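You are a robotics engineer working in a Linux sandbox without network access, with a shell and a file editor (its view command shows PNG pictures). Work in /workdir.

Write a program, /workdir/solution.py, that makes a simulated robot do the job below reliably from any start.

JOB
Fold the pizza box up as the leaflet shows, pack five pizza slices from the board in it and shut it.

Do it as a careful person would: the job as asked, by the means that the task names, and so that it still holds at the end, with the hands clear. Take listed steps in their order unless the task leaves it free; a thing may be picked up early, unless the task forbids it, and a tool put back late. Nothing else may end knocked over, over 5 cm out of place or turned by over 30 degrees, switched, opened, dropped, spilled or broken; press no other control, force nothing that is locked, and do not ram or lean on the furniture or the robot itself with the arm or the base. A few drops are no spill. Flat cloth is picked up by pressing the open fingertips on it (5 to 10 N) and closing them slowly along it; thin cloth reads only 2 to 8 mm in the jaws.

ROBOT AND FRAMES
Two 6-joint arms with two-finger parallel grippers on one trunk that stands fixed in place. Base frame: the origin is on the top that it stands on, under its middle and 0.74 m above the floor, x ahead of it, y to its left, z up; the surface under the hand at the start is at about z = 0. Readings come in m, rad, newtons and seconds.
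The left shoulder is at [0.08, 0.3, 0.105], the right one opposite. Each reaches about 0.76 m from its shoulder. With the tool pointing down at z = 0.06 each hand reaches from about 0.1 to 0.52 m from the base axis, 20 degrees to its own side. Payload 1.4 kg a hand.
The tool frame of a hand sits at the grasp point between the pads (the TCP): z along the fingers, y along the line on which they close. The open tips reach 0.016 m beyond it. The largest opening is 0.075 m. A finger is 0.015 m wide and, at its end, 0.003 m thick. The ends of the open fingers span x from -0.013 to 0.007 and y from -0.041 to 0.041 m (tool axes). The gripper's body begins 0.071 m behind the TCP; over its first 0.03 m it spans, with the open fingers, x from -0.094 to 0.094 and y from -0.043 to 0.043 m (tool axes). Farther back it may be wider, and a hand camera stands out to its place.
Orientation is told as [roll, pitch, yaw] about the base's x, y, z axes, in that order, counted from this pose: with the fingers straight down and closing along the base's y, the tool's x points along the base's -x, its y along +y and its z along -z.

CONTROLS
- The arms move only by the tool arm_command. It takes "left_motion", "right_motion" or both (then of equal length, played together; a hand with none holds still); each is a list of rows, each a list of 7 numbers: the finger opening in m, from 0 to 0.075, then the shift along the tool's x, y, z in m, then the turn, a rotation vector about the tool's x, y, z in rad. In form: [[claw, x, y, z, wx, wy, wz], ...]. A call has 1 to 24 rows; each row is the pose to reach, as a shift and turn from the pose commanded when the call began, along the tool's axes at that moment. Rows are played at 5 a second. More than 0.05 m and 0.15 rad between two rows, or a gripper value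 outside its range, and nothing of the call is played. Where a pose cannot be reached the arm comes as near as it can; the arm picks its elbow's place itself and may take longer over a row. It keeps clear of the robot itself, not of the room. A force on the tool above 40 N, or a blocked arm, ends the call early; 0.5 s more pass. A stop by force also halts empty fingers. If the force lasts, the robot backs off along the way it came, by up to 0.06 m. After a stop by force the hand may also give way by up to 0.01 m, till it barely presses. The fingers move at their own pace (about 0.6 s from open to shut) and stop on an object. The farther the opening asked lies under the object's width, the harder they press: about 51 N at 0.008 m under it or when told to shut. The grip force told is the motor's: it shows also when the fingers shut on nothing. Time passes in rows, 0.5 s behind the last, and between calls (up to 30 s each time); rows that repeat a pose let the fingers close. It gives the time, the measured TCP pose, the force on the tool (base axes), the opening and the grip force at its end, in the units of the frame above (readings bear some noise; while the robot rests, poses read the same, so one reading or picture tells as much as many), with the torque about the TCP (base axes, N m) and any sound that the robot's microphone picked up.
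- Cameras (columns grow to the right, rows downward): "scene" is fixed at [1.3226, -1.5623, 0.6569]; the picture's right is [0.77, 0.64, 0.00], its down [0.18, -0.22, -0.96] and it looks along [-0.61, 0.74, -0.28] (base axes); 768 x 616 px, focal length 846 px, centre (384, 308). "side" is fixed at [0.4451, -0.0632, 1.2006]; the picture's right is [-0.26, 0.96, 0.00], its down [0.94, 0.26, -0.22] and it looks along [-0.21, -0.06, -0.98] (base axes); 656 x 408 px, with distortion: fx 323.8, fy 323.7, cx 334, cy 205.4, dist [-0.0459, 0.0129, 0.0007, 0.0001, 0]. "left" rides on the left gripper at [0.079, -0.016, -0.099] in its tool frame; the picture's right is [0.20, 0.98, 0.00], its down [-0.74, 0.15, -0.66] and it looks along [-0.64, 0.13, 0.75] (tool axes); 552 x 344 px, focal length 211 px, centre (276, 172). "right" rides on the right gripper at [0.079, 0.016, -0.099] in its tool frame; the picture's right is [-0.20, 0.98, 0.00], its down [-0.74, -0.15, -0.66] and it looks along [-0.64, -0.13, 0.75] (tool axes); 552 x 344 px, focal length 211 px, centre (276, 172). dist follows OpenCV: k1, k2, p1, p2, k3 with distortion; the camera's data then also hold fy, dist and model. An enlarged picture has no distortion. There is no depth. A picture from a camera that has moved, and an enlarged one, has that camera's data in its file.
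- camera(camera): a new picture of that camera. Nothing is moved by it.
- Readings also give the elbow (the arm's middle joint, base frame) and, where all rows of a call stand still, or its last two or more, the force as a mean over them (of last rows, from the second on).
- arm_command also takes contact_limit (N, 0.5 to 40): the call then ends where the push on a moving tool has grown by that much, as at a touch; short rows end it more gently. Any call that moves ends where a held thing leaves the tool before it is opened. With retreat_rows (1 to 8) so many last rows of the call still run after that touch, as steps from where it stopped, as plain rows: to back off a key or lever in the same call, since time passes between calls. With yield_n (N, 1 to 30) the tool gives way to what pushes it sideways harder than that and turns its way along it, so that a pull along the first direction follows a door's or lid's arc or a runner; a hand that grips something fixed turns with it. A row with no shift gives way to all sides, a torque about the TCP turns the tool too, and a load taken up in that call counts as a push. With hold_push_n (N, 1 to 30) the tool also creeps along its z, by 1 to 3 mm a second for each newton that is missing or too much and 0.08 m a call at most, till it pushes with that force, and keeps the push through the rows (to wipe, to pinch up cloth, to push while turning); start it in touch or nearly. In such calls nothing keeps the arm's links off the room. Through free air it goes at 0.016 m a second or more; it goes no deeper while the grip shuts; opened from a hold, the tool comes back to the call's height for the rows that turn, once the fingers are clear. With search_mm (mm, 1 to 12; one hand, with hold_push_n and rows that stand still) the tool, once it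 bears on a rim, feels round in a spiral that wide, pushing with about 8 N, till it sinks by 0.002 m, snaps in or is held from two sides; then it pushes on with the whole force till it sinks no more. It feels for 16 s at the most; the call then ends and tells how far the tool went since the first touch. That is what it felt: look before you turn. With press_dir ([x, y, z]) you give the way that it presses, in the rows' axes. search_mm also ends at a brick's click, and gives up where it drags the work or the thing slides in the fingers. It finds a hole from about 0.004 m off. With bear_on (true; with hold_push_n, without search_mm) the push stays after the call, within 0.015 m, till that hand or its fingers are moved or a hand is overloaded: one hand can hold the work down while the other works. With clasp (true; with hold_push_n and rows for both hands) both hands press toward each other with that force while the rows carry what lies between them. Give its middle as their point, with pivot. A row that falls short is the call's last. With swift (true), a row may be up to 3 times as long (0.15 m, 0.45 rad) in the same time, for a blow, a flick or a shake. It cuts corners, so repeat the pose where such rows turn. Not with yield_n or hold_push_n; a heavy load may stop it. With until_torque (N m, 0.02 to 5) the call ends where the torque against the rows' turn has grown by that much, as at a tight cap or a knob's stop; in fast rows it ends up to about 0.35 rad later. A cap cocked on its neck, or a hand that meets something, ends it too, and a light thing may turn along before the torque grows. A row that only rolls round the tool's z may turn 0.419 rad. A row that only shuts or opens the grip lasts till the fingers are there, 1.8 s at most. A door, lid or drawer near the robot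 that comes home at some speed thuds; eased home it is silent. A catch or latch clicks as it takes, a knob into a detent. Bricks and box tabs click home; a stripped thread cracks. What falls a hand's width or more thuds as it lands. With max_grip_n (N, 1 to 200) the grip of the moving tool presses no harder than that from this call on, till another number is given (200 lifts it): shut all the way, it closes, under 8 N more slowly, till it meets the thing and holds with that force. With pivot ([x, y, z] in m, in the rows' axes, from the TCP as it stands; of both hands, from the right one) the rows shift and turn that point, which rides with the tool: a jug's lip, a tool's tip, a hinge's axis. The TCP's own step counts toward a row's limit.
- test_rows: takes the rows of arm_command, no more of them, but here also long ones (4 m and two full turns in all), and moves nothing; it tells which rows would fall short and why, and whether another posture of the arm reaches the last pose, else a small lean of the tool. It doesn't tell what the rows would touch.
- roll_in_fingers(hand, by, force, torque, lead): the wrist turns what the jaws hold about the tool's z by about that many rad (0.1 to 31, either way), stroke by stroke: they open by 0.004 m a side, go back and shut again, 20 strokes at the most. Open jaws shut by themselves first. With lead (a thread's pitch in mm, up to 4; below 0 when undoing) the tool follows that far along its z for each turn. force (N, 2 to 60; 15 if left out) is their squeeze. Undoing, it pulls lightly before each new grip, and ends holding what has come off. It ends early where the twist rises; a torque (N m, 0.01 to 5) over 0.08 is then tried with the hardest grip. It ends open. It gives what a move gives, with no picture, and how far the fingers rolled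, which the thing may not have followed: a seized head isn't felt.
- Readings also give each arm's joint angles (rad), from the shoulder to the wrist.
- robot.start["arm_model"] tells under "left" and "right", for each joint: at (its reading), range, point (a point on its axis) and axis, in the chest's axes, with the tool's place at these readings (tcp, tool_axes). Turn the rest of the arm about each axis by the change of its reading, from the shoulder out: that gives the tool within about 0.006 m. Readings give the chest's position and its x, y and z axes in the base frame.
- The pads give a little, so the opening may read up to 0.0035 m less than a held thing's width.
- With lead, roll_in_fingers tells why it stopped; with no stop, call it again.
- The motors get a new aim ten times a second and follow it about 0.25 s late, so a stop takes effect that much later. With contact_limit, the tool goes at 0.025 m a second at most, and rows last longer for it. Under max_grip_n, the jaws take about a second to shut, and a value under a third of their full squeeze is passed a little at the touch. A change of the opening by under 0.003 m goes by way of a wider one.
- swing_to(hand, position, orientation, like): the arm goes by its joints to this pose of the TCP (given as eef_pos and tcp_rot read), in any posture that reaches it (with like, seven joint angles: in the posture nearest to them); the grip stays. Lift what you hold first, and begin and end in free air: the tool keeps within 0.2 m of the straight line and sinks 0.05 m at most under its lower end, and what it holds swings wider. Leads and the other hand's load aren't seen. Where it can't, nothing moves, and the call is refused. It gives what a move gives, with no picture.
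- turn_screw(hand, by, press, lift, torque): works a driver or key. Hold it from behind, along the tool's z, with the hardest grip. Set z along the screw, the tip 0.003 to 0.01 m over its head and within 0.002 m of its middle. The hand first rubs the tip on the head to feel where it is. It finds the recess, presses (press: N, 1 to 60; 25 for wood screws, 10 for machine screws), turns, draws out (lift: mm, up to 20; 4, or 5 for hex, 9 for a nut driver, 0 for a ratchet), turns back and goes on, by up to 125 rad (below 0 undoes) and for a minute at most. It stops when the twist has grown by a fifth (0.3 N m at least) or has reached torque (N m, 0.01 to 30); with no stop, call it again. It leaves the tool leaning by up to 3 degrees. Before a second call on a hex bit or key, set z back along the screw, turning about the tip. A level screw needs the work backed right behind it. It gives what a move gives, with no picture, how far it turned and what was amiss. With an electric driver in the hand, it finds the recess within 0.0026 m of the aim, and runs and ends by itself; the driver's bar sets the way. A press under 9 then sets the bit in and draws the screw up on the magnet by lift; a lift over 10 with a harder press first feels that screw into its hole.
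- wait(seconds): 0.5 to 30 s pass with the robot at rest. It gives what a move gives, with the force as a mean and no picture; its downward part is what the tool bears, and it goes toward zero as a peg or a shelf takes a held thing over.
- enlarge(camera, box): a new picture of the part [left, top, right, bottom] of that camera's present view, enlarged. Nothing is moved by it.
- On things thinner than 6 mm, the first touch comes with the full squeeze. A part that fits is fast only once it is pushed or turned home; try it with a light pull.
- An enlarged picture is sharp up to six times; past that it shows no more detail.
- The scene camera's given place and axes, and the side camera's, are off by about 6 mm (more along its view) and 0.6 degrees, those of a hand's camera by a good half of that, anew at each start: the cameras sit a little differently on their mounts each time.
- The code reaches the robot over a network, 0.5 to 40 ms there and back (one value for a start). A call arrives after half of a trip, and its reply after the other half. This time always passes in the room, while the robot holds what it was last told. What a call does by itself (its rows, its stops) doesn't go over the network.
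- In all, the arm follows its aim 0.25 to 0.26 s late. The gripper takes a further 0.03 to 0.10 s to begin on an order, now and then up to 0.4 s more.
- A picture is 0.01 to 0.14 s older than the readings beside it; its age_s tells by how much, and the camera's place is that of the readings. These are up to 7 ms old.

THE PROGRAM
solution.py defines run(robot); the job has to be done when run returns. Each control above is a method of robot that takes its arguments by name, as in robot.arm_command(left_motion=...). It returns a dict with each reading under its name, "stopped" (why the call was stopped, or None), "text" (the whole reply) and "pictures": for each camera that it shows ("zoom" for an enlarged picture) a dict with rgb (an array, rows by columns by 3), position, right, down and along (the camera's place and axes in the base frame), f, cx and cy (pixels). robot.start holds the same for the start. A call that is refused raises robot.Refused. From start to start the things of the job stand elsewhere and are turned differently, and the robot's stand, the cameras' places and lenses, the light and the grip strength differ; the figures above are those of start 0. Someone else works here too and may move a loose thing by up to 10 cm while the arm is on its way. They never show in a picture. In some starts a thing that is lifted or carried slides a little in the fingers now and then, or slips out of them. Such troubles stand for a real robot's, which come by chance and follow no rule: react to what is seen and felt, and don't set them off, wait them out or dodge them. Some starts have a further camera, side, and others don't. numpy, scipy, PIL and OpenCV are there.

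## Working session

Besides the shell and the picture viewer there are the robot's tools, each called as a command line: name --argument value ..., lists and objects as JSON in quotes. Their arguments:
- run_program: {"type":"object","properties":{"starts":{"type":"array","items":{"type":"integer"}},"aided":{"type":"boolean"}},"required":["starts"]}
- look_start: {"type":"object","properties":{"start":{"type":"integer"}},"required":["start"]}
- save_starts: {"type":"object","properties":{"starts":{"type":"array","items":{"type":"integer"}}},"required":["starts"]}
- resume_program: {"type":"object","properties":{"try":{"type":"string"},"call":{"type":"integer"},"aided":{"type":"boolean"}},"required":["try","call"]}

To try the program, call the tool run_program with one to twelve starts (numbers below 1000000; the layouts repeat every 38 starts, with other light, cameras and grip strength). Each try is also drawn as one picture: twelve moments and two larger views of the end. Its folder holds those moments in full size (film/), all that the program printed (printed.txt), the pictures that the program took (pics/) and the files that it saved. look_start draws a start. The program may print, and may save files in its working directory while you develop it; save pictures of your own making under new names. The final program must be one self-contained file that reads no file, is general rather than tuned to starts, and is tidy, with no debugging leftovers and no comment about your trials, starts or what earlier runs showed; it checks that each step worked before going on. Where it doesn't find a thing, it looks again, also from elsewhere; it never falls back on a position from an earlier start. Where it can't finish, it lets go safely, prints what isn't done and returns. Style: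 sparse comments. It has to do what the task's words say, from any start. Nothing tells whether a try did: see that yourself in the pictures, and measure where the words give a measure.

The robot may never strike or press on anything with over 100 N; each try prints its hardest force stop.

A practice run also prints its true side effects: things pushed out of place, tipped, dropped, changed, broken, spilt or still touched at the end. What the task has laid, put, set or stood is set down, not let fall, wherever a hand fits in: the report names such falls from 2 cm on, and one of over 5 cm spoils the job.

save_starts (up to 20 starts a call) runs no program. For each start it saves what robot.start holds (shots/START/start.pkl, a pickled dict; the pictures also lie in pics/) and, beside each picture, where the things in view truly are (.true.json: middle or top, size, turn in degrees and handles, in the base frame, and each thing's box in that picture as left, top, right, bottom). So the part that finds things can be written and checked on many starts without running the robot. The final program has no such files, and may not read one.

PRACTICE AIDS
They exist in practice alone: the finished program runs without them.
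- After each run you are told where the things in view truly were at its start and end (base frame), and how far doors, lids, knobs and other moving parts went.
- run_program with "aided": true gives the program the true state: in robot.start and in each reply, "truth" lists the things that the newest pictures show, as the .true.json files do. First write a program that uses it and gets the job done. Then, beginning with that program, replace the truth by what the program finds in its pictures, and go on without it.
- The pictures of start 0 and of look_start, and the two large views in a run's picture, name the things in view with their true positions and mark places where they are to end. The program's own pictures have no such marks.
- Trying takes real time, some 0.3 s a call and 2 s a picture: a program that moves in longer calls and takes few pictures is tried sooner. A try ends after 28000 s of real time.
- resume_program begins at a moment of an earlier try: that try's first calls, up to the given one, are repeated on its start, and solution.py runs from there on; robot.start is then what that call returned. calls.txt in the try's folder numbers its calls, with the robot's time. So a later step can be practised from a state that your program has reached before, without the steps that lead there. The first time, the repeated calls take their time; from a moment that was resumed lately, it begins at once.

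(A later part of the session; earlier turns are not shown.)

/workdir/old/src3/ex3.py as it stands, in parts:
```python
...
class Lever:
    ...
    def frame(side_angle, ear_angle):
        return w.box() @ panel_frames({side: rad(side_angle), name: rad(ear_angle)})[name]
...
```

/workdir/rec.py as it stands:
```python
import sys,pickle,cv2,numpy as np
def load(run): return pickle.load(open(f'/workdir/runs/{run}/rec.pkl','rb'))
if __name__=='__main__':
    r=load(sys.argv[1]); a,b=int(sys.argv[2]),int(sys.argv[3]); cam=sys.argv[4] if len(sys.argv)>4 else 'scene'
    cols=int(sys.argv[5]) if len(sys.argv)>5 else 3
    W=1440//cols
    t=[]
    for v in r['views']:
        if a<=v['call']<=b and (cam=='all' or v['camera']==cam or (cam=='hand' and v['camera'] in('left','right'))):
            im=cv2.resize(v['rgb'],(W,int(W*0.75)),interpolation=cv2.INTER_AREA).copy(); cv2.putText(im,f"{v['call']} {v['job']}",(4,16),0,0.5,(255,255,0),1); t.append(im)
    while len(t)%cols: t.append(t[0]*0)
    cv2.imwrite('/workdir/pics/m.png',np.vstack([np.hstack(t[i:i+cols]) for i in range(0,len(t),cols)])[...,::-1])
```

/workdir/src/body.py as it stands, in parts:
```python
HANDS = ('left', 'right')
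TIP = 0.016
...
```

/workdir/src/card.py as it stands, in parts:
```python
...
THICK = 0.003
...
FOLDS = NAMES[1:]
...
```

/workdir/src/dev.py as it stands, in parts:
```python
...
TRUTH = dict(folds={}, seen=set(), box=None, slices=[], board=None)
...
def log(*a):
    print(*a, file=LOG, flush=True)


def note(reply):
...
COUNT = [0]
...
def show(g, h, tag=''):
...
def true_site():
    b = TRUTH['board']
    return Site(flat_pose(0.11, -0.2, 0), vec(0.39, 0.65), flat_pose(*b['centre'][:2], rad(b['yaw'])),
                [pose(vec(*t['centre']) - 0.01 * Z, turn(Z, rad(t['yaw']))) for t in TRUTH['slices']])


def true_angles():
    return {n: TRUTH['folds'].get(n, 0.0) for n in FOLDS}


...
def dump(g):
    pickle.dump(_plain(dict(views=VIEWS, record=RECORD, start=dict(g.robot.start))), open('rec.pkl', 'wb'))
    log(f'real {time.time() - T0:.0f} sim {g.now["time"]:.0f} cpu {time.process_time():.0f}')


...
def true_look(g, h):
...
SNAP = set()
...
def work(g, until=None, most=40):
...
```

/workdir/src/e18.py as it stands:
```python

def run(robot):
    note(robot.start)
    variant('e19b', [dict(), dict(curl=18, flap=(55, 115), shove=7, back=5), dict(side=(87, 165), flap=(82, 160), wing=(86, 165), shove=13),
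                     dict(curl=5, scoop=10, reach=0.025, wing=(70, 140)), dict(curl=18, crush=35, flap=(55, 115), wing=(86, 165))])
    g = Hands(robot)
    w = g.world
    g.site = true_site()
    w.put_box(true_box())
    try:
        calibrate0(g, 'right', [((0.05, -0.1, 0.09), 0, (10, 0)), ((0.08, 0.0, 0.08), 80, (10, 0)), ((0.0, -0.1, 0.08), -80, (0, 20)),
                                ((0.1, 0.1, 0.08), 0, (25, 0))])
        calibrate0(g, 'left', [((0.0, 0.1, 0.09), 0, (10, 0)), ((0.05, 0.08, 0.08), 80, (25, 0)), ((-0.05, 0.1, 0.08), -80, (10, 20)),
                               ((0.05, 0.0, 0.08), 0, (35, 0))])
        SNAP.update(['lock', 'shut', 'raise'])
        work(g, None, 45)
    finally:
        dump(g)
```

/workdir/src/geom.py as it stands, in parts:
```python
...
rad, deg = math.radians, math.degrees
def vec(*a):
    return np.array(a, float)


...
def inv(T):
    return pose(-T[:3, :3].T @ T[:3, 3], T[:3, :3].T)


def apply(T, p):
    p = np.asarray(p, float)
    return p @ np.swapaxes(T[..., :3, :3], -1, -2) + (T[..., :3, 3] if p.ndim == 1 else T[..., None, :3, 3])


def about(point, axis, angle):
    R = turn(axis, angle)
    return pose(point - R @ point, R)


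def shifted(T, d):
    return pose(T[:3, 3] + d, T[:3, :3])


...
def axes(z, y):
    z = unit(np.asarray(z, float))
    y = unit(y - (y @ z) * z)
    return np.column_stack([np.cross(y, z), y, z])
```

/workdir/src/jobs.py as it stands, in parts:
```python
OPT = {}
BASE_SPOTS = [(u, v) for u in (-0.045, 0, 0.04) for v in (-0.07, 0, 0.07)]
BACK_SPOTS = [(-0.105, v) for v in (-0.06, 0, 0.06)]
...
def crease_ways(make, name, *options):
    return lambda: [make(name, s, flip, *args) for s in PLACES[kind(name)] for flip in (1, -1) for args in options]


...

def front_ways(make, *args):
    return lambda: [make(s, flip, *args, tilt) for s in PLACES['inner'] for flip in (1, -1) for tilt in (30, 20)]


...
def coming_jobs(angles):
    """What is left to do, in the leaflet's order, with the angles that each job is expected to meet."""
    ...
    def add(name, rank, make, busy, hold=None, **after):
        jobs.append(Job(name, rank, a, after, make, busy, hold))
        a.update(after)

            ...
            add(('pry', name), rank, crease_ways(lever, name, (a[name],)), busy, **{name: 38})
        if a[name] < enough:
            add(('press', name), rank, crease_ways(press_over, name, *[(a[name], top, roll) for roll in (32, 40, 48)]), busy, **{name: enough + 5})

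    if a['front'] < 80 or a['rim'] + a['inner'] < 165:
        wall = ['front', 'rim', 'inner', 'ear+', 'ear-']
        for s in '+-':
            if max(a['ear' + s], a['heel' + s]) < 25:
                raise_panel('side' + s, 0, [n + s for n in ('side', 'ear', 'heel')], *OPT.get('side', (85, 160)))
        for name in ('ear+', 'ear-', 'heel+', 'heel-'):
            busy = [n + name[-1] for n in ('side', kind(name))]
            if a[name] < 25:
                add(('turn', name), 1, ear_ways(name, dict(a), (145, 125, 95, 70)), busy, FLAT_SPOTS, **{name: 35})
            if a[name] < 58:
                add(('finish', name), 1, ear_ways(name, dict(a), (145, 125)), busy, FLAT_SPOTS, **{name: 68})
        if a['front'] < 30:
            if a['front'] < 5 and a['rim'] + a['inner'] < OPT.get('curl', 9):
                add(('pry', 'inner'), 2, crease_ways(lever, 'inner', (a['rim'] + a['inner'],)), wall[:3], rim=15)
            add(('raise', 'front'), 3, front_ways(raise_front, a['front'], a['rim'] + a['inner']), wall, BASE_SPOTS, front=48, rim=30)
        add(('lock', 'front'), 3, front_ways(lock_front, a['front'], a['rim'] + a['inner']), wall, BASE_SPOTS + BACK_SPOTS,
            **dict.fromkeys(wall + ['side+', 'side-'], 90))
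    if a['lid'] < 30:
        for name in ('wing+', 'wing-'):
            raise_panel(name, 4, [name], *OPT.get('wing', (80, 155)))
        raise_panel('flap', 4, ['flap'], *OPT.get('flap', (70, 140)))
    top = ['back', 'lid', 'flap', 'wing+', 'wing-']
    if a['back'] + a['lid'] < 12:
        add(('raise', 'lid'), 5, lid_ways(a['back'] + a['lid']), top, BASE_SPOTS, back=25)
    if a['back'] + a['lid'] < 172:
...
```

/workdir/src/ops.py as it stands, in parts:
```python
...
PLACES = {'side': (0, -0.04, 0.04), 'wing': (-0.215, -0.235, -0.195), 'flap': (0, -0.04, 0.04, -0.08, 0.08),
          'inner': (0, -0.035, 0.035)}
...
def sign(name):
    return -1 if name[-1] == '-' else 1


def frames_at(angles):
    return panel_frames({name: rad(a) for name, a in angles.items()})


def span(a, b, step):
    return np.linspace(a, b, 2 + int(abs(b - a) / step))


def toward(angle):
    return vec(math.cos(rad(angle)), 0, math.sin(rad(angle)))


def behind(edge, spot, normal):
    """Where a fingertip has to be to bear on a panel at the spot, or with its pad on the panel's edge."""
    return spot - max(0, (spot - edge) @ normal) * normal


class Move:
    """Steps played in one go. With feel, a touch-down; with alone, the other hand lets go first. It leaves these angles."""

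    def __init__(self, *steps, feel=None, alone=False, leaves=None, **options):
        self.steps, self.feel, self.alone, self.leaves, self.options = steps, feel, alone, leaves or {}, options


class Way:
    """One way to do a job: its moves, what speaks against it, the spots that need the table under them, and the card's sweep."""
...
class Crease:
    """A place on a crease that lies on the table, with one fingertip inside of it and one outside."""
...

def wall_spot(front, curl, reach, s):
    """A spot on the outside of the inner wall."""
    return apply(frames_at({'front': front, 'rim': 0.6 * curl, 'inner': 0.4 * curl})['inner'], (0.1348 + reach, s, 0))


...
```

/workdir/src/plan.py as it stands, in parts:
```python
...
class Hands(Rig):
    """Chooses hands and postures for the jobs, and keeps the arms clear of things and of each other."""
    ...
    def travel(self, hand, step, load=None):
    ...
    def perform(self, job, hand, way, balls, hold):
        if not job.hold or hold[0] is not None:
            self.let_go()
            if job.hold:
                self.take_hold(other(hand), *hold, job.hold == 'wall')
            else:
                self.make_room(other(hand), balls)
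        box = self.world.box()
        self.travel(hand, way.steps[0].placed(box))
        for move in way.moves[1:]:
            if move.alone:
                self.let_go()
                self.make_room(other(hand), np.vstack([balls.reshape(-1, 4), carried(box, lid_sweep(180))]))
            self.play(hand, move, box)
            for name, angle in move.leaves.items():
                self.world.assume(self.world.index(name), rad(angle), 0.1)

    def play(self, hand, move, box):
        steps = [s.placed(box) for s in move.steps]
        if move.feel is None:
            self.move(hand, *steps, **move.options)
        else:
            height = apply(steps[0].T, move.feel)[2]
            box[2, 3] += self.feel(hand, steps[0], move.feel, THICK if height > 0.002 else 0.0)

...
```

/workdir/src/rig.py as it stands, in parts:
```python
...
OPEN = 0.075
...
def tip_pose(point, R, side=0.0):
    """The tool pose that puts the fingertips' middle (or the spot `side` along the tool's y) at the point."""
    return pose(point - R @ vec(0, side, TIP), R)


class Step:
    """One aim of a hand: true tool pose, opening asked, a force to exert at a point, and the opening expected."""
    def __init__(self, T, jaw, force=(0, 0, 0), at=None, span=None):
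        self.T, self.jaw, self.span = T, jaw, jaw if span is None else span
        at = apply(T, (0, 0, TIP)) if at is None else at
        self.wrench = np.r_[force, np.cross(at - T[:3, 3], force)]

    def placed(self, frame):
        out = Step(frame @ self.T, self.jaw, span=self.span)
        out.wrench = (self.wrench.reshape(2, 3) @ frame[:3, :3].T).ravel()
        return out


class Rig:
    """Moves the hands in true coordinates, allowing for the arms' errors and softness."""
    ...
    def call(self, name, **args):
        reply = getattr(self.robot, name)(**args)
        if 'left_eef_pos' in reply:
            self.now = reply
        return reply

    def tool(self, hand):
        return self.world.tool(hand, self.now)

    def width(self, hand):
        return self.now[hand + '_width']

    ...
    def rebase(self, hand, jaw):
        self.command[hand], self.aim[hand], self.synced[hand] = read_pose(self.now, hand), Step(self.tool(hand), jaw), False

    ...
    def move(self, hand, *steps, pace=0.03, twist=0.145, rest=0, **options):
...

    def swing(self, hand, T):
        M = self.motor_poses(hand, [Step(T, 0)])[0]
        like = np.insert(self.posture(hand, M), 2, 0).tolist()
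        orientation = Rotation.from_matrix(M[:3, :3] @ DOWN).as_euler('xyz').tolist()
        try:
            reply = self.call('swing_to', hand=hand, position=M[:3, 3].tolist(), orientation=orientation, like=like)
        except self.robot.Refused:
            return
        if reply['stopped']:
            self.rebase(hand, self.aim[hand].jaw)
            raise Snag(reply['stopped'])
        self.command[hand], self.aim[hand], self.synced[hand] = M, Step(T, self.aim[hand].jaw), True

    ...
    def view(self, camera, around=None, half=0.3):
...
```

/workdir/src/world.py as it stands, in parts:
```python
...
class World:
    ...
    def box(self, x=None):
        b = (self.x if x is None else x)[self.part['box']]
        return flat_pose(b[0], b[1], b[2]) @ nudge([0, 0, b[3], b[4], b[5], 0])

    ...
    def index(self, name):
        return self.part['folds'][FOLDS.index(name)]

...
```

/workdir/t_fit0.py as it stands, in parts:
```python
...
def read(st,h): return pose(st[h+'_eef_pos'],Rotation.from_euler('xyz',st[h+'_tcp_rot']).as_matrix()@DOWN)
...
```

```bash
cd /workdir; ls runs/032_start1; grep -n "def lock_front" -A32 runs/032_start1/solution.py 2>/dev/null | head -60; cat t_calls.py base.py
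```

```text
calls.txt
film
film.png
log.txt
pics
printed.txt
rec.pkl
solution.py
1010:def lock_front(s, flip, front, curl, tilt=32):
1011-    """The outer finger raises the front wall; the inner finger then folds the inner wall down till the tabs click."""
1012-    hinge = vec(0.079, s, THICK / 2)
1013-
1014-    def step(outer, tilt, width, push=0, press=0, jaw=None):
1015-        R = axes(toward(270 - tilt), flip * toward(-tilt))
1016-        return Step(tip_pose(outer, R, flip * width / 2), width if jaw is None else jaw, -push * X - press * Z, outer, width)
1017-
1018-    def outer_tip(f):
1019-        face = hinge + THICK / 2 * toward(f - 90)
1020-        tip = behind(face + 0.0505 * toward(f), face + np.interp(f, (45, 90), (0.028, 0.045)) * toward(f), toward(180 - tilt))
1021-        return tip + max(0, 0.003 - tip[2]) * Z
1022-
1023-    def folding(total):
1024-        rim = hinge + 0.0491 * Z + 0.0067 * toward(min(total, 180))
1025-        inner = rim + 0.036 * toward(total) + THICK / 2 * toward(total - 90)
1026-        outer = vec(0.0805, s, min(0.046, inner[2] - 0.004 * (270 - total) / 20))
1027-        d = inner - outer
1028-        return step(outer, min(tilt, deg(math.atan2(d[2], -d[0]))), np.linalg.norm(d), 4, 5)
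1029-
1030-    home, start = vec(0.0805, s, 0.015), outer_tip(front) + 0.01 * X
1031-    return Way(Move(step(start + 0.06 * toward(90 - tilt), tilt, OPEN)),
1032-               Move(step(start, tilt, OPEN), rest=1),
1033-               Move(*[step(outer_tip(f), tilt, OPEN, 2 + f / 20) for f in span(front, 91, 8)], pace=0.006, rest=1),
1034-               Move(step(vec(0.0805, s, 0.046), tilt, 0.05, 6), rest=2),
1035-               Move(*map(folding, span(90 + curl + 10, 215, 8)), rest=1),
1036-               Move(*map(folding, span(215, 262, 8)), rest=1),
1037-               Move(step(home, 0, 0.01, jaw=0), rest=4),
1038-               Move(*[step(home + 0.008 * X + z * Z, 0, 0.03) for z in (0, 0, 0.05)]),
1039-               ground=[vec(0.07, s, 0)])
1040-
1041-
1042-def lid_angles(total):
exec(open('base.py').read())
import rec
r=rec.load(sys.argv[1]); a,b=float(sys.argv[2]),float(sys.argv[3])
for c in r['record']:
    rep=c['reply']
    if a<=rep['time']<=b:
        args=c['args']; h='left' if 'left_motion' in args else 'right' if 'right_motion' in args else args.get('hand','right')
        m=np.array(args.get(h+'_motion',[[0]*7]))
        bx=[t for t in rep.get('truth',[]) if t['name']=='pizza box']
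        print(round(rep['time'],1),c['name'],h[0],'rows',len(m),'jaw',np.round(m[[0,-1],0]*1e3),'d',np.round(m[-1,1:4]*1e3),{k:v for k,v in args.items() if 'motion' not in k and k not in('like','position','orientation')},'pos',np.round(np.array(rep[h+'_eef_pos'])*1e3),'w',round(rep[h+'_width']*1e3),'F',np.round(rep[h+'_force']),bx and (np.round(np.array(bx[0]['centre'])*1e3),bx[0]['yaw']-90,bx[0]['tilt']),(rep['stopped'] or '')[:40])
import pickle, sys, json, glob, time, os
for f in 'geom kin card body world space rig ops site plan jobs'.split() + os.environ.get('MORE', '').split():
    exec(compile(open(f'/workdir/src/{f}.py').read(), f, 'exec'))
np.set_printoptions(suppress=True, precision=1, linewidth=200)
def shot(n): return pickle.load(open(f'/workdir/shots/{n}/start.pkl', 'rb'))
def things(n):
    T = {}; sl = {}
    for f in glob.glob(f'/workdir/shots/{n}/pics/*.true.json'):
        for t in json.load(open(f))['things']:
            T[t['name']] = t
            if t['name'] == 'pizza slice': sl[tuple(t['centre'])] = t
    return T, list(sl.values())
def sheet(tiles, cols, name):
    while len(tiles) % cols: tiles.append(tiles[0] * 0)
    cv2.imwrite(name, np.vstack([np.hstack(tiles[i:i + cols]) for i in range(0, len(tiles), cols)])[..., ::-1])
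```

```bash
cd /workdir; for d in runs/031_* runs/032_* runs/033_*; do echo == $d; awk "/^#/{p=0} /^#.*inner/{p=1} p" $d/log.txt | grep -o "^# ([^)]*)\|inner=[-0-9]*\|rim=[-0-9]*\|front=[-0-9]*" | tr '\n' ' '; echo; done; grep -n "def overfold" -A24 runs/032_start1/solution.py; grep -n "class Crease" -A8 runs/032_start1/solution.py
```

```text
== runs/031_start1
# ('pry', 'inner') inner=12 rim=39 inner=0 rim=16 # ('lever', 'inner') inner=12 rim=62 inner=1 rim=29 # ('lever', 'inner') inner=12 rim=116 inner=2 rim=56 # ('lever', 'inner') inner=6 rim=76 rim=149 inner=2 rim=74 
== runs/031_start115
# ('pry', 'inner') rim=15 # ('lever', 'inner') inner=10 rim=57 inner=1 rim=28 # ('lever', 'inner') inner=13 rim=91 inner=2 rim=44 # ('lever', 'inner') inner=5 rim=56 inner=9 rim=143 inner=2 rim=72 
== runs/031_start39
# ('pry', 'inner') rim=14 # ('lever', 'inner') inner=10 rim=55 inner=-0 rim=26 # ('lever', 'inner') inner=12 rim=89 inner=1 rim=42 # ('lever', 'inner') inner=3 rim=49 inner=8 rim=141 inner=1 rim=72 
== runs/031_start77

== runs/032_start1

== runs/032_start115
# ('pry', 'inner') rim=16 # ('pry', 'inner') inner=10 rim=59 inner=2 rim=28 # ('overfold', 'inner') inner=10 rim=37 inner=102 inner=55 rim=26 
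== runs/032_start153
# ('pry', 'inner') rim=16 # ('pry', 'inner') inner=10 rim=55 inner=1 rim=28 # ('overfold', 'inner') inner=10 rim=39 inner=38 rim=28 
== runs/032_start39
# ('pry', 'inner') rim=10 # ('pry', 'inner') inner=10 rim=48 inner=0 rim=21 # ('pry', 'inner') inner=9 rim=64 inner=-0 rim=32 # ('overfold', 'inner') inner=8 rim=41 inner=34 rim=32 
== runs/032_start77
# ('pry', 'inner') rim=11 # ('pry', 'inner') inner=8 rim=50 inner=-0 rim=26 # ('overfold', 'inner') inner=7 rim=32 inner=100 rim=41 inner=54 rim=26 
== runs/033_start1
# ('pry', 'inner') rim=11 # ('pry', 'inner') inner=9 rim=47 inner=-0 rim=21 # ('pry', 'inner') inner=8 rim=63 inner=-0 rim=31 # ('pry', 'inner') rim=33 inner=13 rim=74 inner=0 rim=35 # ('pry', 'inner') inner=9 rim=125 inner=1 rim=61 
== runs/033_start115
# ('pry', 'inner') rim=14 # ('pry', 'inner') inner=11 rim=51 inner=-1 rim=24 
== runs/033_start153
# ('pry', 'inner') front=-0 rim=16 # ('pry', 'inner') inner=10 rim=54 inner=-0 rim=25 # ('pry', 'inner') inner=11 rim=79 inner=1 rim=37 # ('pry', 'inner') inner=2 rim=43 inner=10 rim=123 inner=1 rim=61 
== runs/033_start191

== runs/033_start229
# ('pry', 'inner') rim=6 # ('pry', 'inner') inner=14 rim=40 inner=-0 rim=15 # ('pry', 'inner') inner=12 rim=51 inner=0 rim=22 # ('pry', 'inner') inner=13 rim=76 inner=1 rim=36 # ('pry', 'inner') inner=5 rim=47 inner=6 rim=131 inner=2 rim=65 
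== runs/033_start267

== runs/033_start39
# ('pry', 'inner') rim=7 # ('pry', 'inner') inner=10 rim=42 inner=-0 rim=18 # ('pry', 'inner') inner=9 rim=59 inner=-0 rim=29 # ('pry', 'inner') inner=9 rim=126 inner=1 rim=62 
== runs/033_start77
# ('pry', 'inner') rim=10 # ('pry', 'inner') inner=9 rim=46 inner=1 rim=23 # ('pry', 'inner') inner=10 rim=64 inner=1 rim=32 # ('pry', 'inner') inner=3 rim=38 inner=12 rim=115 inner=2 rim=56 
959:def overfold(name, s, flip, rest, top, seconds):
960-    """Pinches a raised panel and holds it well past upright, so that it stays up."""
961-    c = Crease(name, s, flip)
962-    wide = c.width * max(0, math.cos(rad(rest))) + 0.018
963-    pinch = c.step(0.0015, 0, THICK, 0, lift=0.007 if top < 50 else 0.014)
964-
965-    def rolled(r, jaw=0):
966-        return Step(about(c.point + THICK / 2 * Z, c.along, rad(r)) @ pinch.T, jaw)
967-
968-    return Way(Move(c.step(0.007, 0, wide, lift=c.width + 0.01)),
969-               Move(c.step(0.007, 0, wide, lift=0.005), rest=1),
970-               Move(c.step(0.007, 0, wide, 0, lift=0.005), pinch, pace=0.005, rest=2, max_grip_n=30),
971-               Move(*map(rolled, span(0, top, 8)[1:]), rest=5 * seconds, max_grip_n=200),
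972-               Move(*map(rolled, span(top, 0, 8)[1:]), *[c.step(0.007, 0, 0.03, lift=z) for z in (0.007, 0.007, c.width + 0.01)]),
973-               ground=[c.point])
974-
975-
976-def turn_ear(name, flip, angles, first, top):
977-    """Pinches an ear from above and turns it in about its crease."""
978-    side, end = PANELS[name]['parent'], np.sign(PANELS[name]['point'][0])
979-
980-    def at(s, e, jaw=0, lift=0.0, facing=None):
981-        F = frames_at({side: s, name: e})[name]
982-        G = frames_at({side: 85, name: e if facing is None else facing})[name]
983-        tip = apply(F, (end * 0.112, sign(name) * 0.154, THICK / 2)) + lift * Z
918:class Crease:
919-    """A place on a crease that lies on the table, with one fingertip inside of it and one outside."""
920-
921-    def __init__(self, name, s, flip):
922-        panel = PANELS['rim' if name == 'inner' else name]
923-        self.along, self.out = panel['axis'], np.cross(Z, panel['axis'])
924-        self.point = panel['point'] * (1, 1, 0) + s * np.abs(self.along)
925-        self.width, self.flip = WIDTH[kind(name)], flip
926-
```

```bash
cd /workdir; grep "^#" runs/034_start77/log.txt; sed -n 165,180p runs/034_start77/calls.txt | cut -c1-150; python3 - <<'E'
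import pickle
r=pickle.load(open('runs/034_start77/rec.pkl','rb'))
print([(v['call'],v['camera']) for v in r['views']][-45:])
print(r['record'][-1]['reply'].keys())
for t in r['record'][-1]['reply']['truth']: print(t)
E
```

```text
# ('pry', 'side+') right cost 0.0 call 29 t=85 cpu 0.2
# ('pry', 'side+') right cost 0.0 call 39 t=113 cpu 0.2
# ('pry', 'side+') right cost 0.0 call 48 t=126 cpu 0.2
# ('pry', 'side-') right cost 0.0 call 57 t=137 cpu 0.4
# ('pry', 'side-') right cost 0.0 call 66 t=156 cpu 0.3
# ('press', 'side+') right cost 0.5 call 75 t=167 cpu 0.6
# ('press', 'side+') right cost 0.3 call 83 t=185 cpu 0.7
# ('press', 'side+') right cost 0.3 call 91 t=199 cpu 0.5
# ('press', 'side-') right cost 1.3 call 99 t=212 cpu 0.3
# ('press', 'side-') right cost 0.3 call 107 t=230 cpu 0.3
# ('press', 'side-') right cost 0.3 call 115 t=243 cpu 0.3
# ('turn', 'heel+') left cost 0.2 call 124 t=257 cpu 8.8
# ('turn', 'ear-') right cost 0.8 call 136 t=297 cpu 3.6
# drag right [ 275.4 -169.2  101.1] cpu 20.3
# ('turn', 'heel-') right cost 0.2 call 157 t=362 cpu 2.4
# ('turn', 'ear+') right cost 0.2 call 171 t=394 cpu 1.5
# ('pry', 'inner') right cost 0.0 call 184 t=424 cpu 0.1
# ('pry', 'inner') right cost 0.0 call 195 t=446 cpu 0.1
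# ('raise', 'front') left cost 0.0 call 204 t=457 cpu 1.2
# ('lock', 'front') left cost 0.0 call 221 t=483 cpu 1.5
# ('lock', 'front') left cost 0.0 call 242 t=522 cpu 0.3
165 383.0 s arm_command
166 384.5 s arm_command
167 389.9 s arm_command
168 393.0 s arm_command
169 393.7 s arm_command
170 393.8 s camera
171 393.8 s enlarge
172 397.3 s arm_command
173 401.4 s arm_command
174 402.6 s arm_command
175 403.7 s arm_command
176 411.8 s arm_command
177 412.6 s arm_command
178 413.7 s arm_command
179 414.8 s arm_command
180 420.2 s arm_command
[(90, 'right'), (91, 'scene'), (98, 'right'), (99, 'scene'), (106, 'right'), (107, 'scene'), (114, 'right'), (115, 'scene'), (123, 'right'), (124, 'scene'), (135, 'left'), (136, 'scene'), (147, 'right'), (148, 'scene'), (156, 'right'), (157, 'scene'), (170, 'right'), (171, 'scene'), (183, 'right'), (184, 'scene'), (194, 'right'), (195, 'scene'), (203, 'right'), (204, 'scene'), (212, 'scene'), (214, 'scene'), (216, 'scene'), (218, 'scene'), (220, 'left'), (221, 'scene'), (229, 'scene'), (231, 'scene'), (233, 'scene'), (235, 'scene'), (237, 'scene'), (239, 'scene'), (241, 'left'), (242, 'scene'), (245, 'scene'), (247, 'scene'), (249, 'scene'), (251, 'scene'), (253, 'scene'), (257, 'left'), (258, 'scene')]
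dict_keys(['stopped', 'time', 'left_eef_pos', 'left_tcp_rot', 'left_force', 'left_mean force', 'left_torque', 'left_width', 'left_gripper_force', 'left_joint angles', 'left_elbow', 'right_eef_pos', 'right_tcp_rot', 'right_force', 'right_mean force', 'right_torque', 'right_width', 'right_gripper_force', 'right_joint angles', 'right_elbow', "left joints allow a turn about the tool's z of", 'chest position', 'chest axes', 'stops so far', 'truth'])
{'name': 'pizza box', 'centre': [0.278, -0.206, 0.002], 'size': [0.253, 0.158, 0.003], 'yaw': -175.0, 'tilt': 0, 'foot_top_z': [0.0, 0.003]}
{'name': 'pizza slice', 'centre': [0.358, 0.288, 0.022], 'size': [0.042, 0.105, 0.02], 'yaw': 102.0, 'tilt': 0, 'foot_top_z': [0.012, 0.032]}
{'name': 'pizza box inside', 'top': [0.278, -0.208, 0.003], 'size': [0.226, 0.121], 'yaw': -175.0}
{'name': 'pizza slice', 'centre': [0.39, 0.138, 0.022], 'size': [0.042, 0.105, 0.02], 'yaw': 103.0, 'tilt': 0, 'foot_top_z': [0.012, 0.032]}
{'name': 'pizza slice', 'centre': [0.227, 0.217, 0.022], 'size': [0.042, 0.105, 0.02], 'yaw': 104.0, 'tilt': 0, 'foot_top_z': [0.012, 0.032]}
{'name': 'pizza slice', 'centre': [0.241, 0.136, 0.022], 'size': [0.042, 0.105, 0.02], 'yaw': 97.0, 'tilt': 0, 'foot_top_z': [0.012, 0.032]}
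{'name': 'pizza slice', 'centre': [0.377, 0.214, 0.022], 'size': [0.042, 0.105, 0.02], 'yaw': 99.0, 'tilt': 0, 'foot_top_z': [0.012, 0.032]}
{'name': 'pizza box inner wall', 'centre': [0.271, -0.13, 0.072], 'handles': [[0.272, -0.14, 0.085]], 'moves': 'turns', 'axis': [1.0, 0.09, 0.0], 'pivot': [0.269, -0.115, 0.053], 'now': 1.5, 'shut_open': [90.0, 0.0]}
{'name': 'pizza box wall top', 'centre': [0.269, -0.113, 0.051], 'moves': 'turns', 'axis': [1.0, 0.09, 0.0], 'pivot': [0.269, -0.111, 0.048], 'now': 55.8, 'shut_open': [90.0, 0.0]}
{'name': 'pizza box back wall', 'centre': [0.287, -0.31, 0.002], 'moves': 'turns', 'axis': [-1.0, -0.09, 0.0], 'pivot': [0.285, -0.285, 0.002], 'now': -0.0, 'shut_open': [90.0, 0.0]}
{'name': 'pizza box front wall', 'centre': [0.27, -0.119, 0.025], 'moves': 'turns', 'axis': [1.0, 0.09, 0.0], 'pivot': [0.271, -0.128, 0.002], 'now': 70.3, 'shut_open': [90.0, 0.0]}
{'name': 'pizza box right front ear', 'centre': [0.167, -0.145, 0.033], 'handles': [[0.19, -0.146, 0.035]], 'moves': 'turns', 'axis': [0.26, 0.02, -0.96], 'pivot': [0.138, -0.143, 0.026], 'now': 98.5, 'shut_open': [90.0, 0.0]}
{'name': 'pizza box right back ear', 'centre': [0.178, -0.299, 0.032], 'handles': [[0.2, -0.302, 0.033]], 'moves': 'turns', 'axis': [-0.26, -0.02, 0.96], 'pivot': [0.152, -0.294, 0.026], 'now': 75.2, 'shut_open': [90.0, 0.0]}
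{'name': 'pizza box lid', 'centre': [0.296, -0.408, 0.002], 'moves': 'turns', 'axis': [-1.0, -0.09, 0.0], 'pivot': [0.289, -0.334, 0.002], 'now': 0.0, 'shut_open': [90.0, 0.0]}
{'name': 'pizza box left back ear', 'centre': [0.392, -0.279, 0.032], 'handles': [[0.37, -0.287, 0.028]], 'moves': 'turns', 'axis': [-0.25, -0.02, -0.97], 'pivot': [0.417, -0.27, 0.026], 'now': 74.9, 'shut_open': [90.0, 0.0]}
{'name': 'pizza box right side', 'centre': [0.145, -0.219, 0.025], 'moves': 'turns', 'axis': [-0.09, 1.0, 0.0], 'pivot': [0.152, -0.218, 0.002], 'now': 74.7, 'shut_open': [90.0, 0.0]}
```

```bash
cd /workdir; cp src/ops.py old/ops_034.py; python3 - <<'E'
import re
s=open('src/ops.py').read()
a=s.index('def wall_spot'); b=s.index('def lid_angles')
s=s[:a]+'''def overfold(name, s, flip, rest, top):
    """Pinches a raised panel and holds it well past upright, so that it stays up."""
    c = Crease(name, s, flip)
    wide = c.width * max(0, math.cos(rad(rest))) + 0.018
    pinch = c.step(0.0015, 0, THICK, 0, lift=0.007 if top < 50 else 0.014)

    def rolled(r, jaw=0):
        return Step(about(c.point + THICK / 2 * Z, c.along, rad(r)) @ pinch.T, jaw)

    return Way(Move(c.step(0.007, 0, wide, lift=c.width + 0.01)),
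               Move(c.step(0.007, 0, wide, lift=0.005), rest=1),
               Move(c.step(0.007, 0, wide, 0, lift=0.005), pinch, pace=0.005, rest=2, max_grip_n=30),
               Move(*map(rolled, span(0, top, 8)[1:]), rest=15, max_grip_n=200),
               Move(*map(rolled, span(top, 0, 8)[1:]), *[c.step(0.007, 0, 0.03, lift=z) for z in (0.007, 0.007, c.width + 0.01)]),
               ground=[c.point], cost=(56 - top) / 12)


def lock_front(s, flip, front, tilt):
    """The outer fingertip raises the front wall, the inner one folds the inner wall down over the ears; then they pinch both."""
    def step(outer, tilt, width, push=0, press=0, jaw=None):
        R = axes(toward(270 - tilt), flip * toward(-tilt))
        return Step(tip_pose(outer, R, flip * width / 2), width if jaw is None else jaw, push * toward(180 - tilt) - press * Z, outer, width)

    def bearing(f, height, tilt):
        F = frames_at({'front': f})['front']
        tip = behind(apply(F, (0.1295, s, 0)), apply(F, (0.079 + height, s, 0)), toward(180 - tilt))
        return tip + max(0, 0.002 - tip[2]) * Z

    def raising(f, width=OPEN):
        return step(bearing(f, np.interp(f, (20, 60), (0.045, high)), tilt), tilt, width, np.interp(f, (25, 50), (OPT.get('scoop', 6), 3)))

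    def folding(curl):
        f = np.interp(curl, (120, 170), (top, 89))
        inner = apply(frames_at({'front': f, 'rim': curl / 2, 'inner': curl / 2})['inner'], (0.1348 + OPT.get('reach', 0.034), s, 0))
        height = min(high, inner[2] - THICK / 2)
        d = inner - bearing(f, height, 90)
        lean = min(tilt, deg(math.atan2(d[2], -d[0])))
        outer = bearing(f, height, lean)
        return step(outer, lean, np.linalg.norm(inner - outer), 3, np.interp(curl, (85, 120), (0, 5)))

    top, high = OPT.get('top', 83), 0.041
    start, home = bearing(front, 0.045, tilt) + 0.016 * X, vec(0.0805, s, 0.016)
    scoop = [raising(f) for f in span(front, max(front, 36), 6)]
    return Way(Move(step(start + 0.065 * toward(90 - tilt), tilt, OPEN)),
               Move(step(start, tilt, OPEN), **dict(feel=(0, flip * (OPEN / 2 + 0.003), TIP)) if front < 6 else {}),
               Move(step(start, tilt, OPEN), *scoop, pace=0.005),
               Move(*map(raising, span(max(front, 36), top, 8)[1:]), raising(top, 0.05), steer=True, max_grip_n=200),
               Move(*map(folding, span(78, 100, 6)), steer=True),
               Move(*map(folding, span(100, 130, 7)[1:]), steer=True),
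               Move(*map(folding, span(130, 165, 8)[1:]), steer=True),
               Move(step(home, 0, 0.01, 2, 3, 0), step(home, 0, 0.01, 2, 8, 0), rest=5),
               Move(step(home, 0, 0.01, jaw=0), *[step(home + 0.01 * X + z * Z, 0, 0.034) for z in (0, 0, 0, 0.055)]),
               cost=(40 - tilt) / 10, ground=[vec(0.07, s, 0), start])


'''+s[b:]
s=s.replace('''def __init__(self, *steps, feel=None, alone=False, leaves=None, **options):
        self.steps, self.feel, self.alone, self.leaves, self.options = steps, feel, alone, leaves or {}, options''','''def __init__(self, *steps, feel=None, steer=False, alone=False, leaves=None, **options):
        self.steps, self.feel, self.steer, self.alone, self.leaves, self.options = steps, feel, steer, alone, leaves or {}, options''')
open('src/ops.py','w').write(s)

s=open('src/rig.py').read()
s=s.replace('''        at = apply(T, (0, 0, TIP)) if at is None else at
        self.wrench = np.r_[force, np.cross(at - T[:3, 3], force)]

    def placed(self, frame):
        out = Step(frame @ self.T, self.jaw, span=self.span)
        out.wrench = (self.wrench.reshape(2, 3) @ frame[:3, :3].T).ravel()
        return out
''','''        self.at = apply(T, (0, 0, TIP)) if at is None else at
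        self.wrench = np.r_[force, np.cross(self.at - T[:3, 3], force)]

    def placed(self, frame):
        return Step(frame @ self.T, self.jaw, frame[:3, :3] @ self.wrench[:3], apply(frame, self.at), self.span)

    def pushed(self, force):
        return Step(self.T, self.jaw, self.wrench[:3] + force, self.at, self.span)
''')
s=s.replace('''    def swing(self, hand, T):''','''    def steer(self, hand, steps, push, **options):
        """Follows the steps one by one, pushing along the jaws' line as hard as it takes to keep the working fingertip on them."""
        for step in steps:
            across = step.T[:3, 1]
            side = np.sign((step.at - step.T[:3, 3]) @ across)
            for _ in range(3):
                self.move(hand, step.pushed(push * across), **options)
                error = (step.at - apply(self.tool(hand), (0, side * self.width(hand) / 2, TIP))) @ across
                push = np.clip(push + OPT.get('gain', 280) * error, -10, 10)
                if abs(error) < 0.003:
                    break
        return push

    def swing(self, hand, T):''')
open('src/rig.py','w').write(s)

s=open('src/plan.py').read()
s=s.replace('''        if move.feel is None:
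            self.move(hand, *steps, **move.options)
        else:''','''        if move.steer:
            self.push = self.steer(hand, steps, self.push, **move.options)
        elif move.feel is None:
            self.move(hand, *steps, **move.options)
        else:''')
s=s.replace('''        self.travel(hand, way.steps[0].placed(box))
''','''        self.travel(hand, way.steps[0].placed(box))
        self.push = 0.0
''')
s=s.replace("THICK if height > 0.002 else 0.0","THICK if height > 0.0025 else 0.0")
open('src/plan.py','w').write(s)

s=open('src/jobs.py').read()
s=s.replace('''def front_ways(make, *args):
    return lambda: [make(s, flip, *args, tilt) for s in PLACES['inner'] for flip in (1, -1) for tilt in (30, 20)]''','''def front_ways(now):
    return lambda: [lock_front(s, flip, now, tilt) for s in PLACES['inner'] for flip in (1, -1) for tilt in (40, 34)]''')
a=s.index("        if a['front'] < 30:"); b=s.index("            **dict.fromkeys(wall")
s=s[:a]+'''        if a['front'] < 10:
            curl = a['rim'] + a['inner']
            if curl < 27:
                add(('pry', 'inner'), 2, crease_ways(lever, 'inner', (curl,)), wall[:3], rim=38)
                curl = 38
            if a['inner'] < OPT.get('pinch', 0):
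                add(('over', 'inner'), 2, crease_ways(overfold, 'inner', *[(curl, top) for top in (56, 48)]), wall[:3], rim=30, inner=52)
            elif curl < OPT.get('curl', 74):
                add(('press', 'inner'), 2, crease_ways(press_over, 'inner', *[(curl, 165, roll) for roll in (32, 40, 48)]), wall[:3], rim=80)
        add(('lock', 'front'), 3, front_ways(a['front']), wall, BASE_SPOTS + BACK_SPOTS,
'''+s[b:]
s=s.replace("OPT.get('side', (85, 160))","OPT.get('side', (76, 150))")
open('src/jobs.py','w').write(s)

s=open('src/dev.py').read()
s+='''

class Resumed:
    def __init__(self, robot, start):
        self.robot, self.start = robot, start

    def __getattr__(self, name):
        return getattr(self.robot, name)


def resumed(robot, run, call):
    r = pickle.load(open(f'/workdir/runs/{run}/rec.pkl', 'rb'))
    v = [v for v in r['views'] if v['call'] <= call][-1]
    note(r['start'])
    g = Hands(Resumed(robot, r['start']))
    TRUTH.update(v['truth'])
    g.world.x, g.world.P = v['x'], v['P']
    COUNT[0] = call
    g.call('wait', seconds=0.5)
    g.view('scene')
    g.site = true_site()
    for h in HANDS:
        g.rebase(h, min(OPEN, g.width(h)))
        g.swing(h, shifted(g.tool(h), 0.04 * Z))
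    log('resumed', {k: round(a) for k, a in true_angles().items()}, TRUTH['box'])
    return g


_steer = Rig.steer


def _steered(self, hand, steps, push, **options):
    for step in steps:
        n = COUNT[0]
        push = _steer(self, hand, [step], push, **options)
        if OPT.get('verbose'):
            show(self, hand, f'    {COUNT[0] - n} p={push:.1f} at={(apply(inv(self.world.box()), step.at) * 1e3)[::2].round()}')
    return push


Rig.steer = _steered
'''
open('src/dev.py','w').write(s)
open('src/e19.py','w').write('''

def run(robot):
    OPT.update(verbose=1)
    g = resumed(robot, '034_start77', 184)
    try:
        true_look(g, 'right')
        SNAP.update(['lock', 'shut', 'raise'])
        work(g, ('pry', 'wing+'), 9)
    finally:
        dump(g)
''')
E
./build.sh dbg dev e19; cat t_lock.py
```

```text
exec(open('base.py').read())
for w in (raise_front(0,1,0,12,30),lock_front(0,1,48,30,30),press_over('side+',0,1,35,160,48),press_over('side+',0,1,70,160,32)):
    print(w.cost)
    for m in w.moves: print('  ',[(*np.round(apply(s.T,(0,-s.span/2,TIP))*1e3).astype(int).tolist(),round(s.span*1e3),round(deg(math.acos(-s.T[2,2]*0.99999)))) for s in m.steps])
a=dict.fromkeys(FOLDS,0.0)
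for j in coming_jobs(a): print(j.name,len(j.ways),end='; ')
```

```bash
cd /workdir; cat > t_lock.py <<'E'
exec(open('base.py').read())
for w in (lock_front(0,1,0,40),lock_front(0,-1,45,34)):
    print(w.cost)
    for m in w.moves: print('  ',[(*np.round(s.at*1e3).astype(int)[::2].tolist(),round(s.span*1e3),round(deg(math.acos(-s.T[2,2]*0.99999)))) for s in m.steps])
a=dict.fromkeys(FOLDS,0.0)
for j in coming_jobs(a): print(j.name,len(j.ways),end='; ')
E
python3 t_lock.py
```

```text
0.0
   [(185, 52, 75, 40)]
   [(143, 2, 75, 40)]
   [(143, 2, 75, 40), (127, 2, 75, 40), (127, 2, 75, 40), (126, 6, 75, 40), (125, 10, 75, 40), (124, 14, 75, 40), (122, 18, 75, 40), (119, 21, 75, 40), (116, 25, 75, 40)]
   [(111, 29, 75, 40), (106, 33, 75, 40), (101, 36, 75, 40), (96, 39, 75, 40), (91, 41, 75, 40), (85, 42, 75, 40), (85, 42, 50, 40)]
   [(85, 42, 44, 36), (85, 42, 44, 32), (85, 42, 43, 27), (85, 42, 42, 23), (85, 42, 41, 18)]
   [(85, 42, 40, 13), (85, 42, 39, 8), (86, 42, 39, 2), (86, 39, 38, 1), (85, 36, 36, 1)]
   [(85, 31, 34, 1), (84, 28, 31, 0), (83, 24, 27, 0), (83, 22, 23, 0), (82, 19, 19, 0)]
   [(80, 16, 10, 0), (80, 16, 10, 0)]
   [(80, 16, 10, 0), (90, 16, 34, 0), (90, 16, 34, 0), (90, 16, 34, 0), (90, 71, 34, 0)]
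0.6
   [(165, 86, 75, 34)]
   [(129, 32, 75, 34)]
   [(129, 32, 75, 34), (111, 30, 75, 34), (111, 30, 75, 34)]
   [(106, 33, 75, 34), (101, 36, 75, 34), (96, 39, 75, 34), (91, 41, 75, 34), (85, 42, 75, 34), (85, 42, 50, 34)]
   [(85, 42, 44, 34), (85, 42, 44, 32), (85, 42, 43, 27), (85, 42, 42, 23), (85, 42, 41, 18)]
   [(85, 42, 40, 13), (85, 42, 39, 8), (86, 42, 39, 2), (86, 39, 38, 1), (85, 36, 36, 1)]
   [(85, 31, 34, 1), (84, 28, 31, 0), (83, 24, 27, 0), (83, 22, 23, 0), (82, 19, 19, 0)]
   [(80, 16, 10, 0), (80, 16, 10, 0)]
   [(80, 16, 10, 0), (90, 16, 34, 0), (90, 16, 34, 0), (90, 16, 34, 0), (90, 71, 34, 0)]
('pry', 'side+') 6; ('press', 'side+') 18; ('pry', 'side-') 6; ('press', 'side-') 18; ('turn', 'ear+') 16; ('finish', 'ear+') 8; ('turn', 'ear-') 16; ('finish', 'ear-') 8; ('turn', 'heel+') 16; ('finish', 'heel+') 8; ('turn', 'heel-') 16; ('finish', 'heel-') 8; ('pry', 'inner') 4; ('press', 'inner') 12; ('lock', 'front') 12; ('pry', 'wing+') 6; ('press', 'wing+') 18; ('pry', 'wing-') 6; ('press', 'wing-') 18; ('pry', 'flap') 6; ('press', 'flap') 20; ('raise', 'lid') 14; ('shut', 'lid') 36; 
```

resume_program --try "034_start77" --call 184 --aided true

```text
start 77: the program ran to its end; ended at 567 s after 82 calls; force stops 0; side effects: none; picture: runs/035_start77/film.png
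truly, at the start (base frame, m): pizza box middle [0.298, -0.133, 0.002], turned 91.0 degrees; pizza slice middle [0.358, 0.288, 0.022], turned 102.0 degrees; pizza box inside top [0.297, -0.133, 0.003], turned 91.0 degrees; pizza slice middle [0.39, 0.138, 0.022], turned 103.0 degrees; pizza slice middle [0.227, 0.217, 0.022], turned 104.0 degrees; pizza slice middle [0.241, 0.136, 0.022], turned 97.0 degrees; pizza slice middle [0.377, 0.214, 0.022], turned 99.0 degrees; pizza box left front ear middle [0.405, -0.283, 0.002], turned to -0.0 degrees (shut 90.0, open 0.0); pizza box left side middle [0.3, -0.284, 0.002], turned to 0.0 degrees (shut 90.0, open 0.0); board middle [0.303, 0.199, 0.006], turned 101.0 degrees; pizza box front wall middle [0.402, -0.132, 0.002], turned to -0.0 degrees (shut 90.0, open 0.0); pizza box wall top middle [0.43, -0.132, 0.002], turned to -0.0 degrees (shut 90.0, open 0.0); pizza box inner wall middle [0.457, -0.132, 0.002], turned to -0.0 degrees (shut 90.0, open 0.0); pizza box left back ear middle [0.197, -0.285, 0.002], turned to 0.0 degrees (shut 90.0, open 0.0); pizza box back wall middle [0.195, -0.134, 0.002], turned to -0.0 degrees (shut 90.0, open 0.0); pizza box right front ear middle [0.402, 0.019, 0.002], turned to -0.0 degrees (shut 90.0, open 0.0)
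truly, at the end (base frame, m): pizza box middle [0.325, -0.184, 0.002], turned 118.0 degrees; pizza slice middle [0.359, 0.292, 0.022], turned 101.0 degrees; pizza box inside top [0.323, -0.185, 0.003], turned 118.0 degrees; pizza slice middle [0.386, 0.141, 0.022], turned 101.0 degrees; pizza slice middle [0.226, 0.224, 0.022], turned 103.0 degrees; pizza slice middle [0.238, 0.142, 0.022], turned 96.0 degrees; pizza slice middle [0.375, 0.217, 0.022], turned 97.0 degrees; pizza box right side middle [0.264, -0.068, 0.026], turned to 78.5 degrees (shut 90.0, open 0.0); pizza box right front ear middle [0.356, -0.019, 0.025], turned to -1.3 degrees (shut 90.0, open 0.0); pizza box right back ear middle [0.172, -0.115, 0.025], turned to -1.3 degrees (shut 90.0, open 0.0); board middle [0.301, 0.205, 0.006], turned 99.0 degrees; pizza box front wall middle [0.417, -0.136, 0.002], turned to 0.1 degrees (shut 90.0, open 0.0); pizza box back wall middle [0.233, -0.233, 0.002], turned to 0.0 degrees (shut 90.0, open 0.0); pizza box wall top middle [0.441, -0.123, 0.002], turned to -0.0 degrees (shut 90.0, open 0.0); pizza box inner wall middle [0.466, -0.11, 0.002], turned to -0.0 degrees (shut 90.0, open 0.0); pizza box right lid wing middle [0.078, -0.155, 0.002], turned to 0.1 degrees (shut 90.0, open 0.0)
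truly, parts that move: pizza box left front ear turns from 90 (shut) to 0 (open) degrees: -0 at the start, -2.1 to 0.2 on the way, -1.3 at the end; pizza box left side turns from 90 (shut) to 0 (open) degrees: 0 at the start, 0 to 135.4 on the way, 76.8 at the end; pizza box front wall turns from 90 (shut) to 0 (open) degrees: -0 at the start, -0 to 0.4 on the way, 0.1 at the end; pizza box wall top turns from 90 (shut) to 0 (open) degrees: -0 at the start, -0.1 to -0 on the way, -0 at the end; pizza box inner wall turns from 90 (shut) to 0 (open) degrees: -0 at the start, -0 to -0 on the way, -0 at the end; pizza box left back ear turns from 90 (shut) to 0 (open) degrees: 0 at the start, -2 to 0.1 on the way, -1.3 at the end; pizza box back wall turns from 90 (shut) to 0 (open) degrees: -0 at the start, -0 to 0.1 on the way, 0 at the end; pizza box right front ear turns from 90 (shut) to 0 (open) degrees: -0 at the start, -2 to 0.3 on the way, -1.3 at the end
```

```bash
cd /workdir; cut -c1-220 runs/035_start77/log.txt | head -60
```

```text
resumed {'front': 0, 'rim': 0, 'inner': 0, 'back': 0, 'lid': 0, 'flap': 0, 'side+': 10, 'ear+': 0, 'heel+': 1, 'wing+': 0, 'side-': 80, 'ear-': 65, 'heel-': 0, 'wing-': 0} {'name': 'pizza box', 'centre': [0.295, -0.102, 
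   fit 0.63 err [1.5 4.2] 1.3
  hold r tip=-0,-128,29 w=5 e=-0,-0,0 F=2,-0,1 g=0 box=295,-102,2 3 t0 side+=10 side-=29
# drag right [ 316.5 -157.8   34.3] cpu 15.3
   fit 0.85 err [1.6 4.8] 1.4
# ('press', 'side-') right cost 0.7 call 198 t=451 cpu 0.3
  r tip=-37,-141,1 w=75 e=0,0,0 F=2,-1,8 g=0 
  r tip=-35,-110,6 w=13 e=-0,-1,0 F=-2,-6,9 g=0 box=295,-101,2 4 t0 side-=127
  r tip=-34,-150,59 w=75 e=-0,-2,-0 F=0,-0,-1 g=0 side-=71
   fit 0.71 err [1.6 5. ] 0.4
# ('press', 'side-') right cost 0.3 call 208 t=476 cpu 0.2
  r tip=-37,-121,2 w=75 e=0,0,0 F=0,-2,7 g=0 
  r tip=-36,-97,9 w=26 e=-1,-1,1 F=-1,-5,11 g=3 ear-=-2 heel-=-2 side-=135
  r tip=-32,-131,60 w=75 e=-0,-2,-0 F=-1,1,-1 g=0 side-=77
   fit 0.73 err [1.7 4.7] 0.4
  hold r tip=1,-128,30 w=4 e=-1,-0,1 F=-1,0,2 g=3 side-=85
# drag right [ 316.7 -156.3   34.4] cpu 6.4
   fit 0.83 err [3.1 3.6] 0.6
# ('pry', 'side+') right cost 0.0 call 223 t=503 cpu 0.0
  r tip=0,144,2 w=75 e=0,0,0 F=0,2,9 g=0 box=313,-155,2 32 t0 side-=77
  r tip=2,141,2 w=63 e=0,0,-0 F=-4,1,11 g=7 box=313,-156,2 32 t0 
  r tip=5,124,19 w=44 e=-1,-1,-0 F=-3,3,9 g=9 box=320,-173,2 29 t0 side+=53
  r tip=7,161,64 w=75 e=3,0,1 F=-2,-3,-0 g=0 side+=26
   fit 0.78 err [3.  4.4] 1.0
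# ('pry', 'side+') right cost 0.0 call 233 t=518 cpu 0.0
  r tip=3,142,2 w=75 e=0,0,0 F=0,1,10 g=0 
  r tip=4,137,2 w=64 e=-0,-0,-0 F=-2,1,9 g=5 
  r tip=6,116,12 w=28 e=-0,-2,-0 F=0,3,9 g=0 box=321,-178,2 29 t0 side+=112
  r tip=8,161,62 w=75 e=3,0,1 F=-2,-2,0 g=0 side+=55
   fit 0.79 err [3.4 4.3] 0.2
# ('press', 'side+') right cost 0.3 call 242 t=529 cpu 0.2
  r tip=2,127,2 w=75 e=0,0,0 F=2,3,10 g=0 
  r tip=4,101,8 w=24 e=1,0,-1 F=1,4,11 g=1 box=322,-180,2 28 t0 side+=131
  r tip=6,136,59 w=74 e=1,-0,0 F=0,0,-1 g=0 side+=71
   fit 0.8 err [3.4 5.2] 1.0
# ('press', 'side+') right cost 0.3 call 250 t=542 cpu 0.2
  r tip=0,123,2 w=74 e=0,0,0 F=1,2,11 g=0 
  r tip=4,96,9 w=26 e=1,-0,-0 F=-4,2,9 g=2 box=323,-182,2 28 t0 side+=135
  r tip=5,131,61 w=75 e=1,-1,0 F=-0,0,-1 g=0 box=324,-183,2 28 t0 side+=76
   fit 0.82 err [3.3 4.9] 0.7
# ('press', 'side+') right cost 0.3 call 258 t=554 cpu 0.2
  r tip=1,123,2 w=75 e=0,0,0 F=1,3,10 g=0 
  r tip=3,98,9 w=26 e=1,0,-1 F=-4,3,11 g=3 ear+=-2 heel+=-2 side+=135
  r tip=7,131,62 w=75 e=1,-0,1 F=-1,-1,-1 g=0 box=325,-184,2 28 t0 side+=78
   fit 0.81 err [2.9 4.9] 0.7
real 788 sim 566 cpu 39
```

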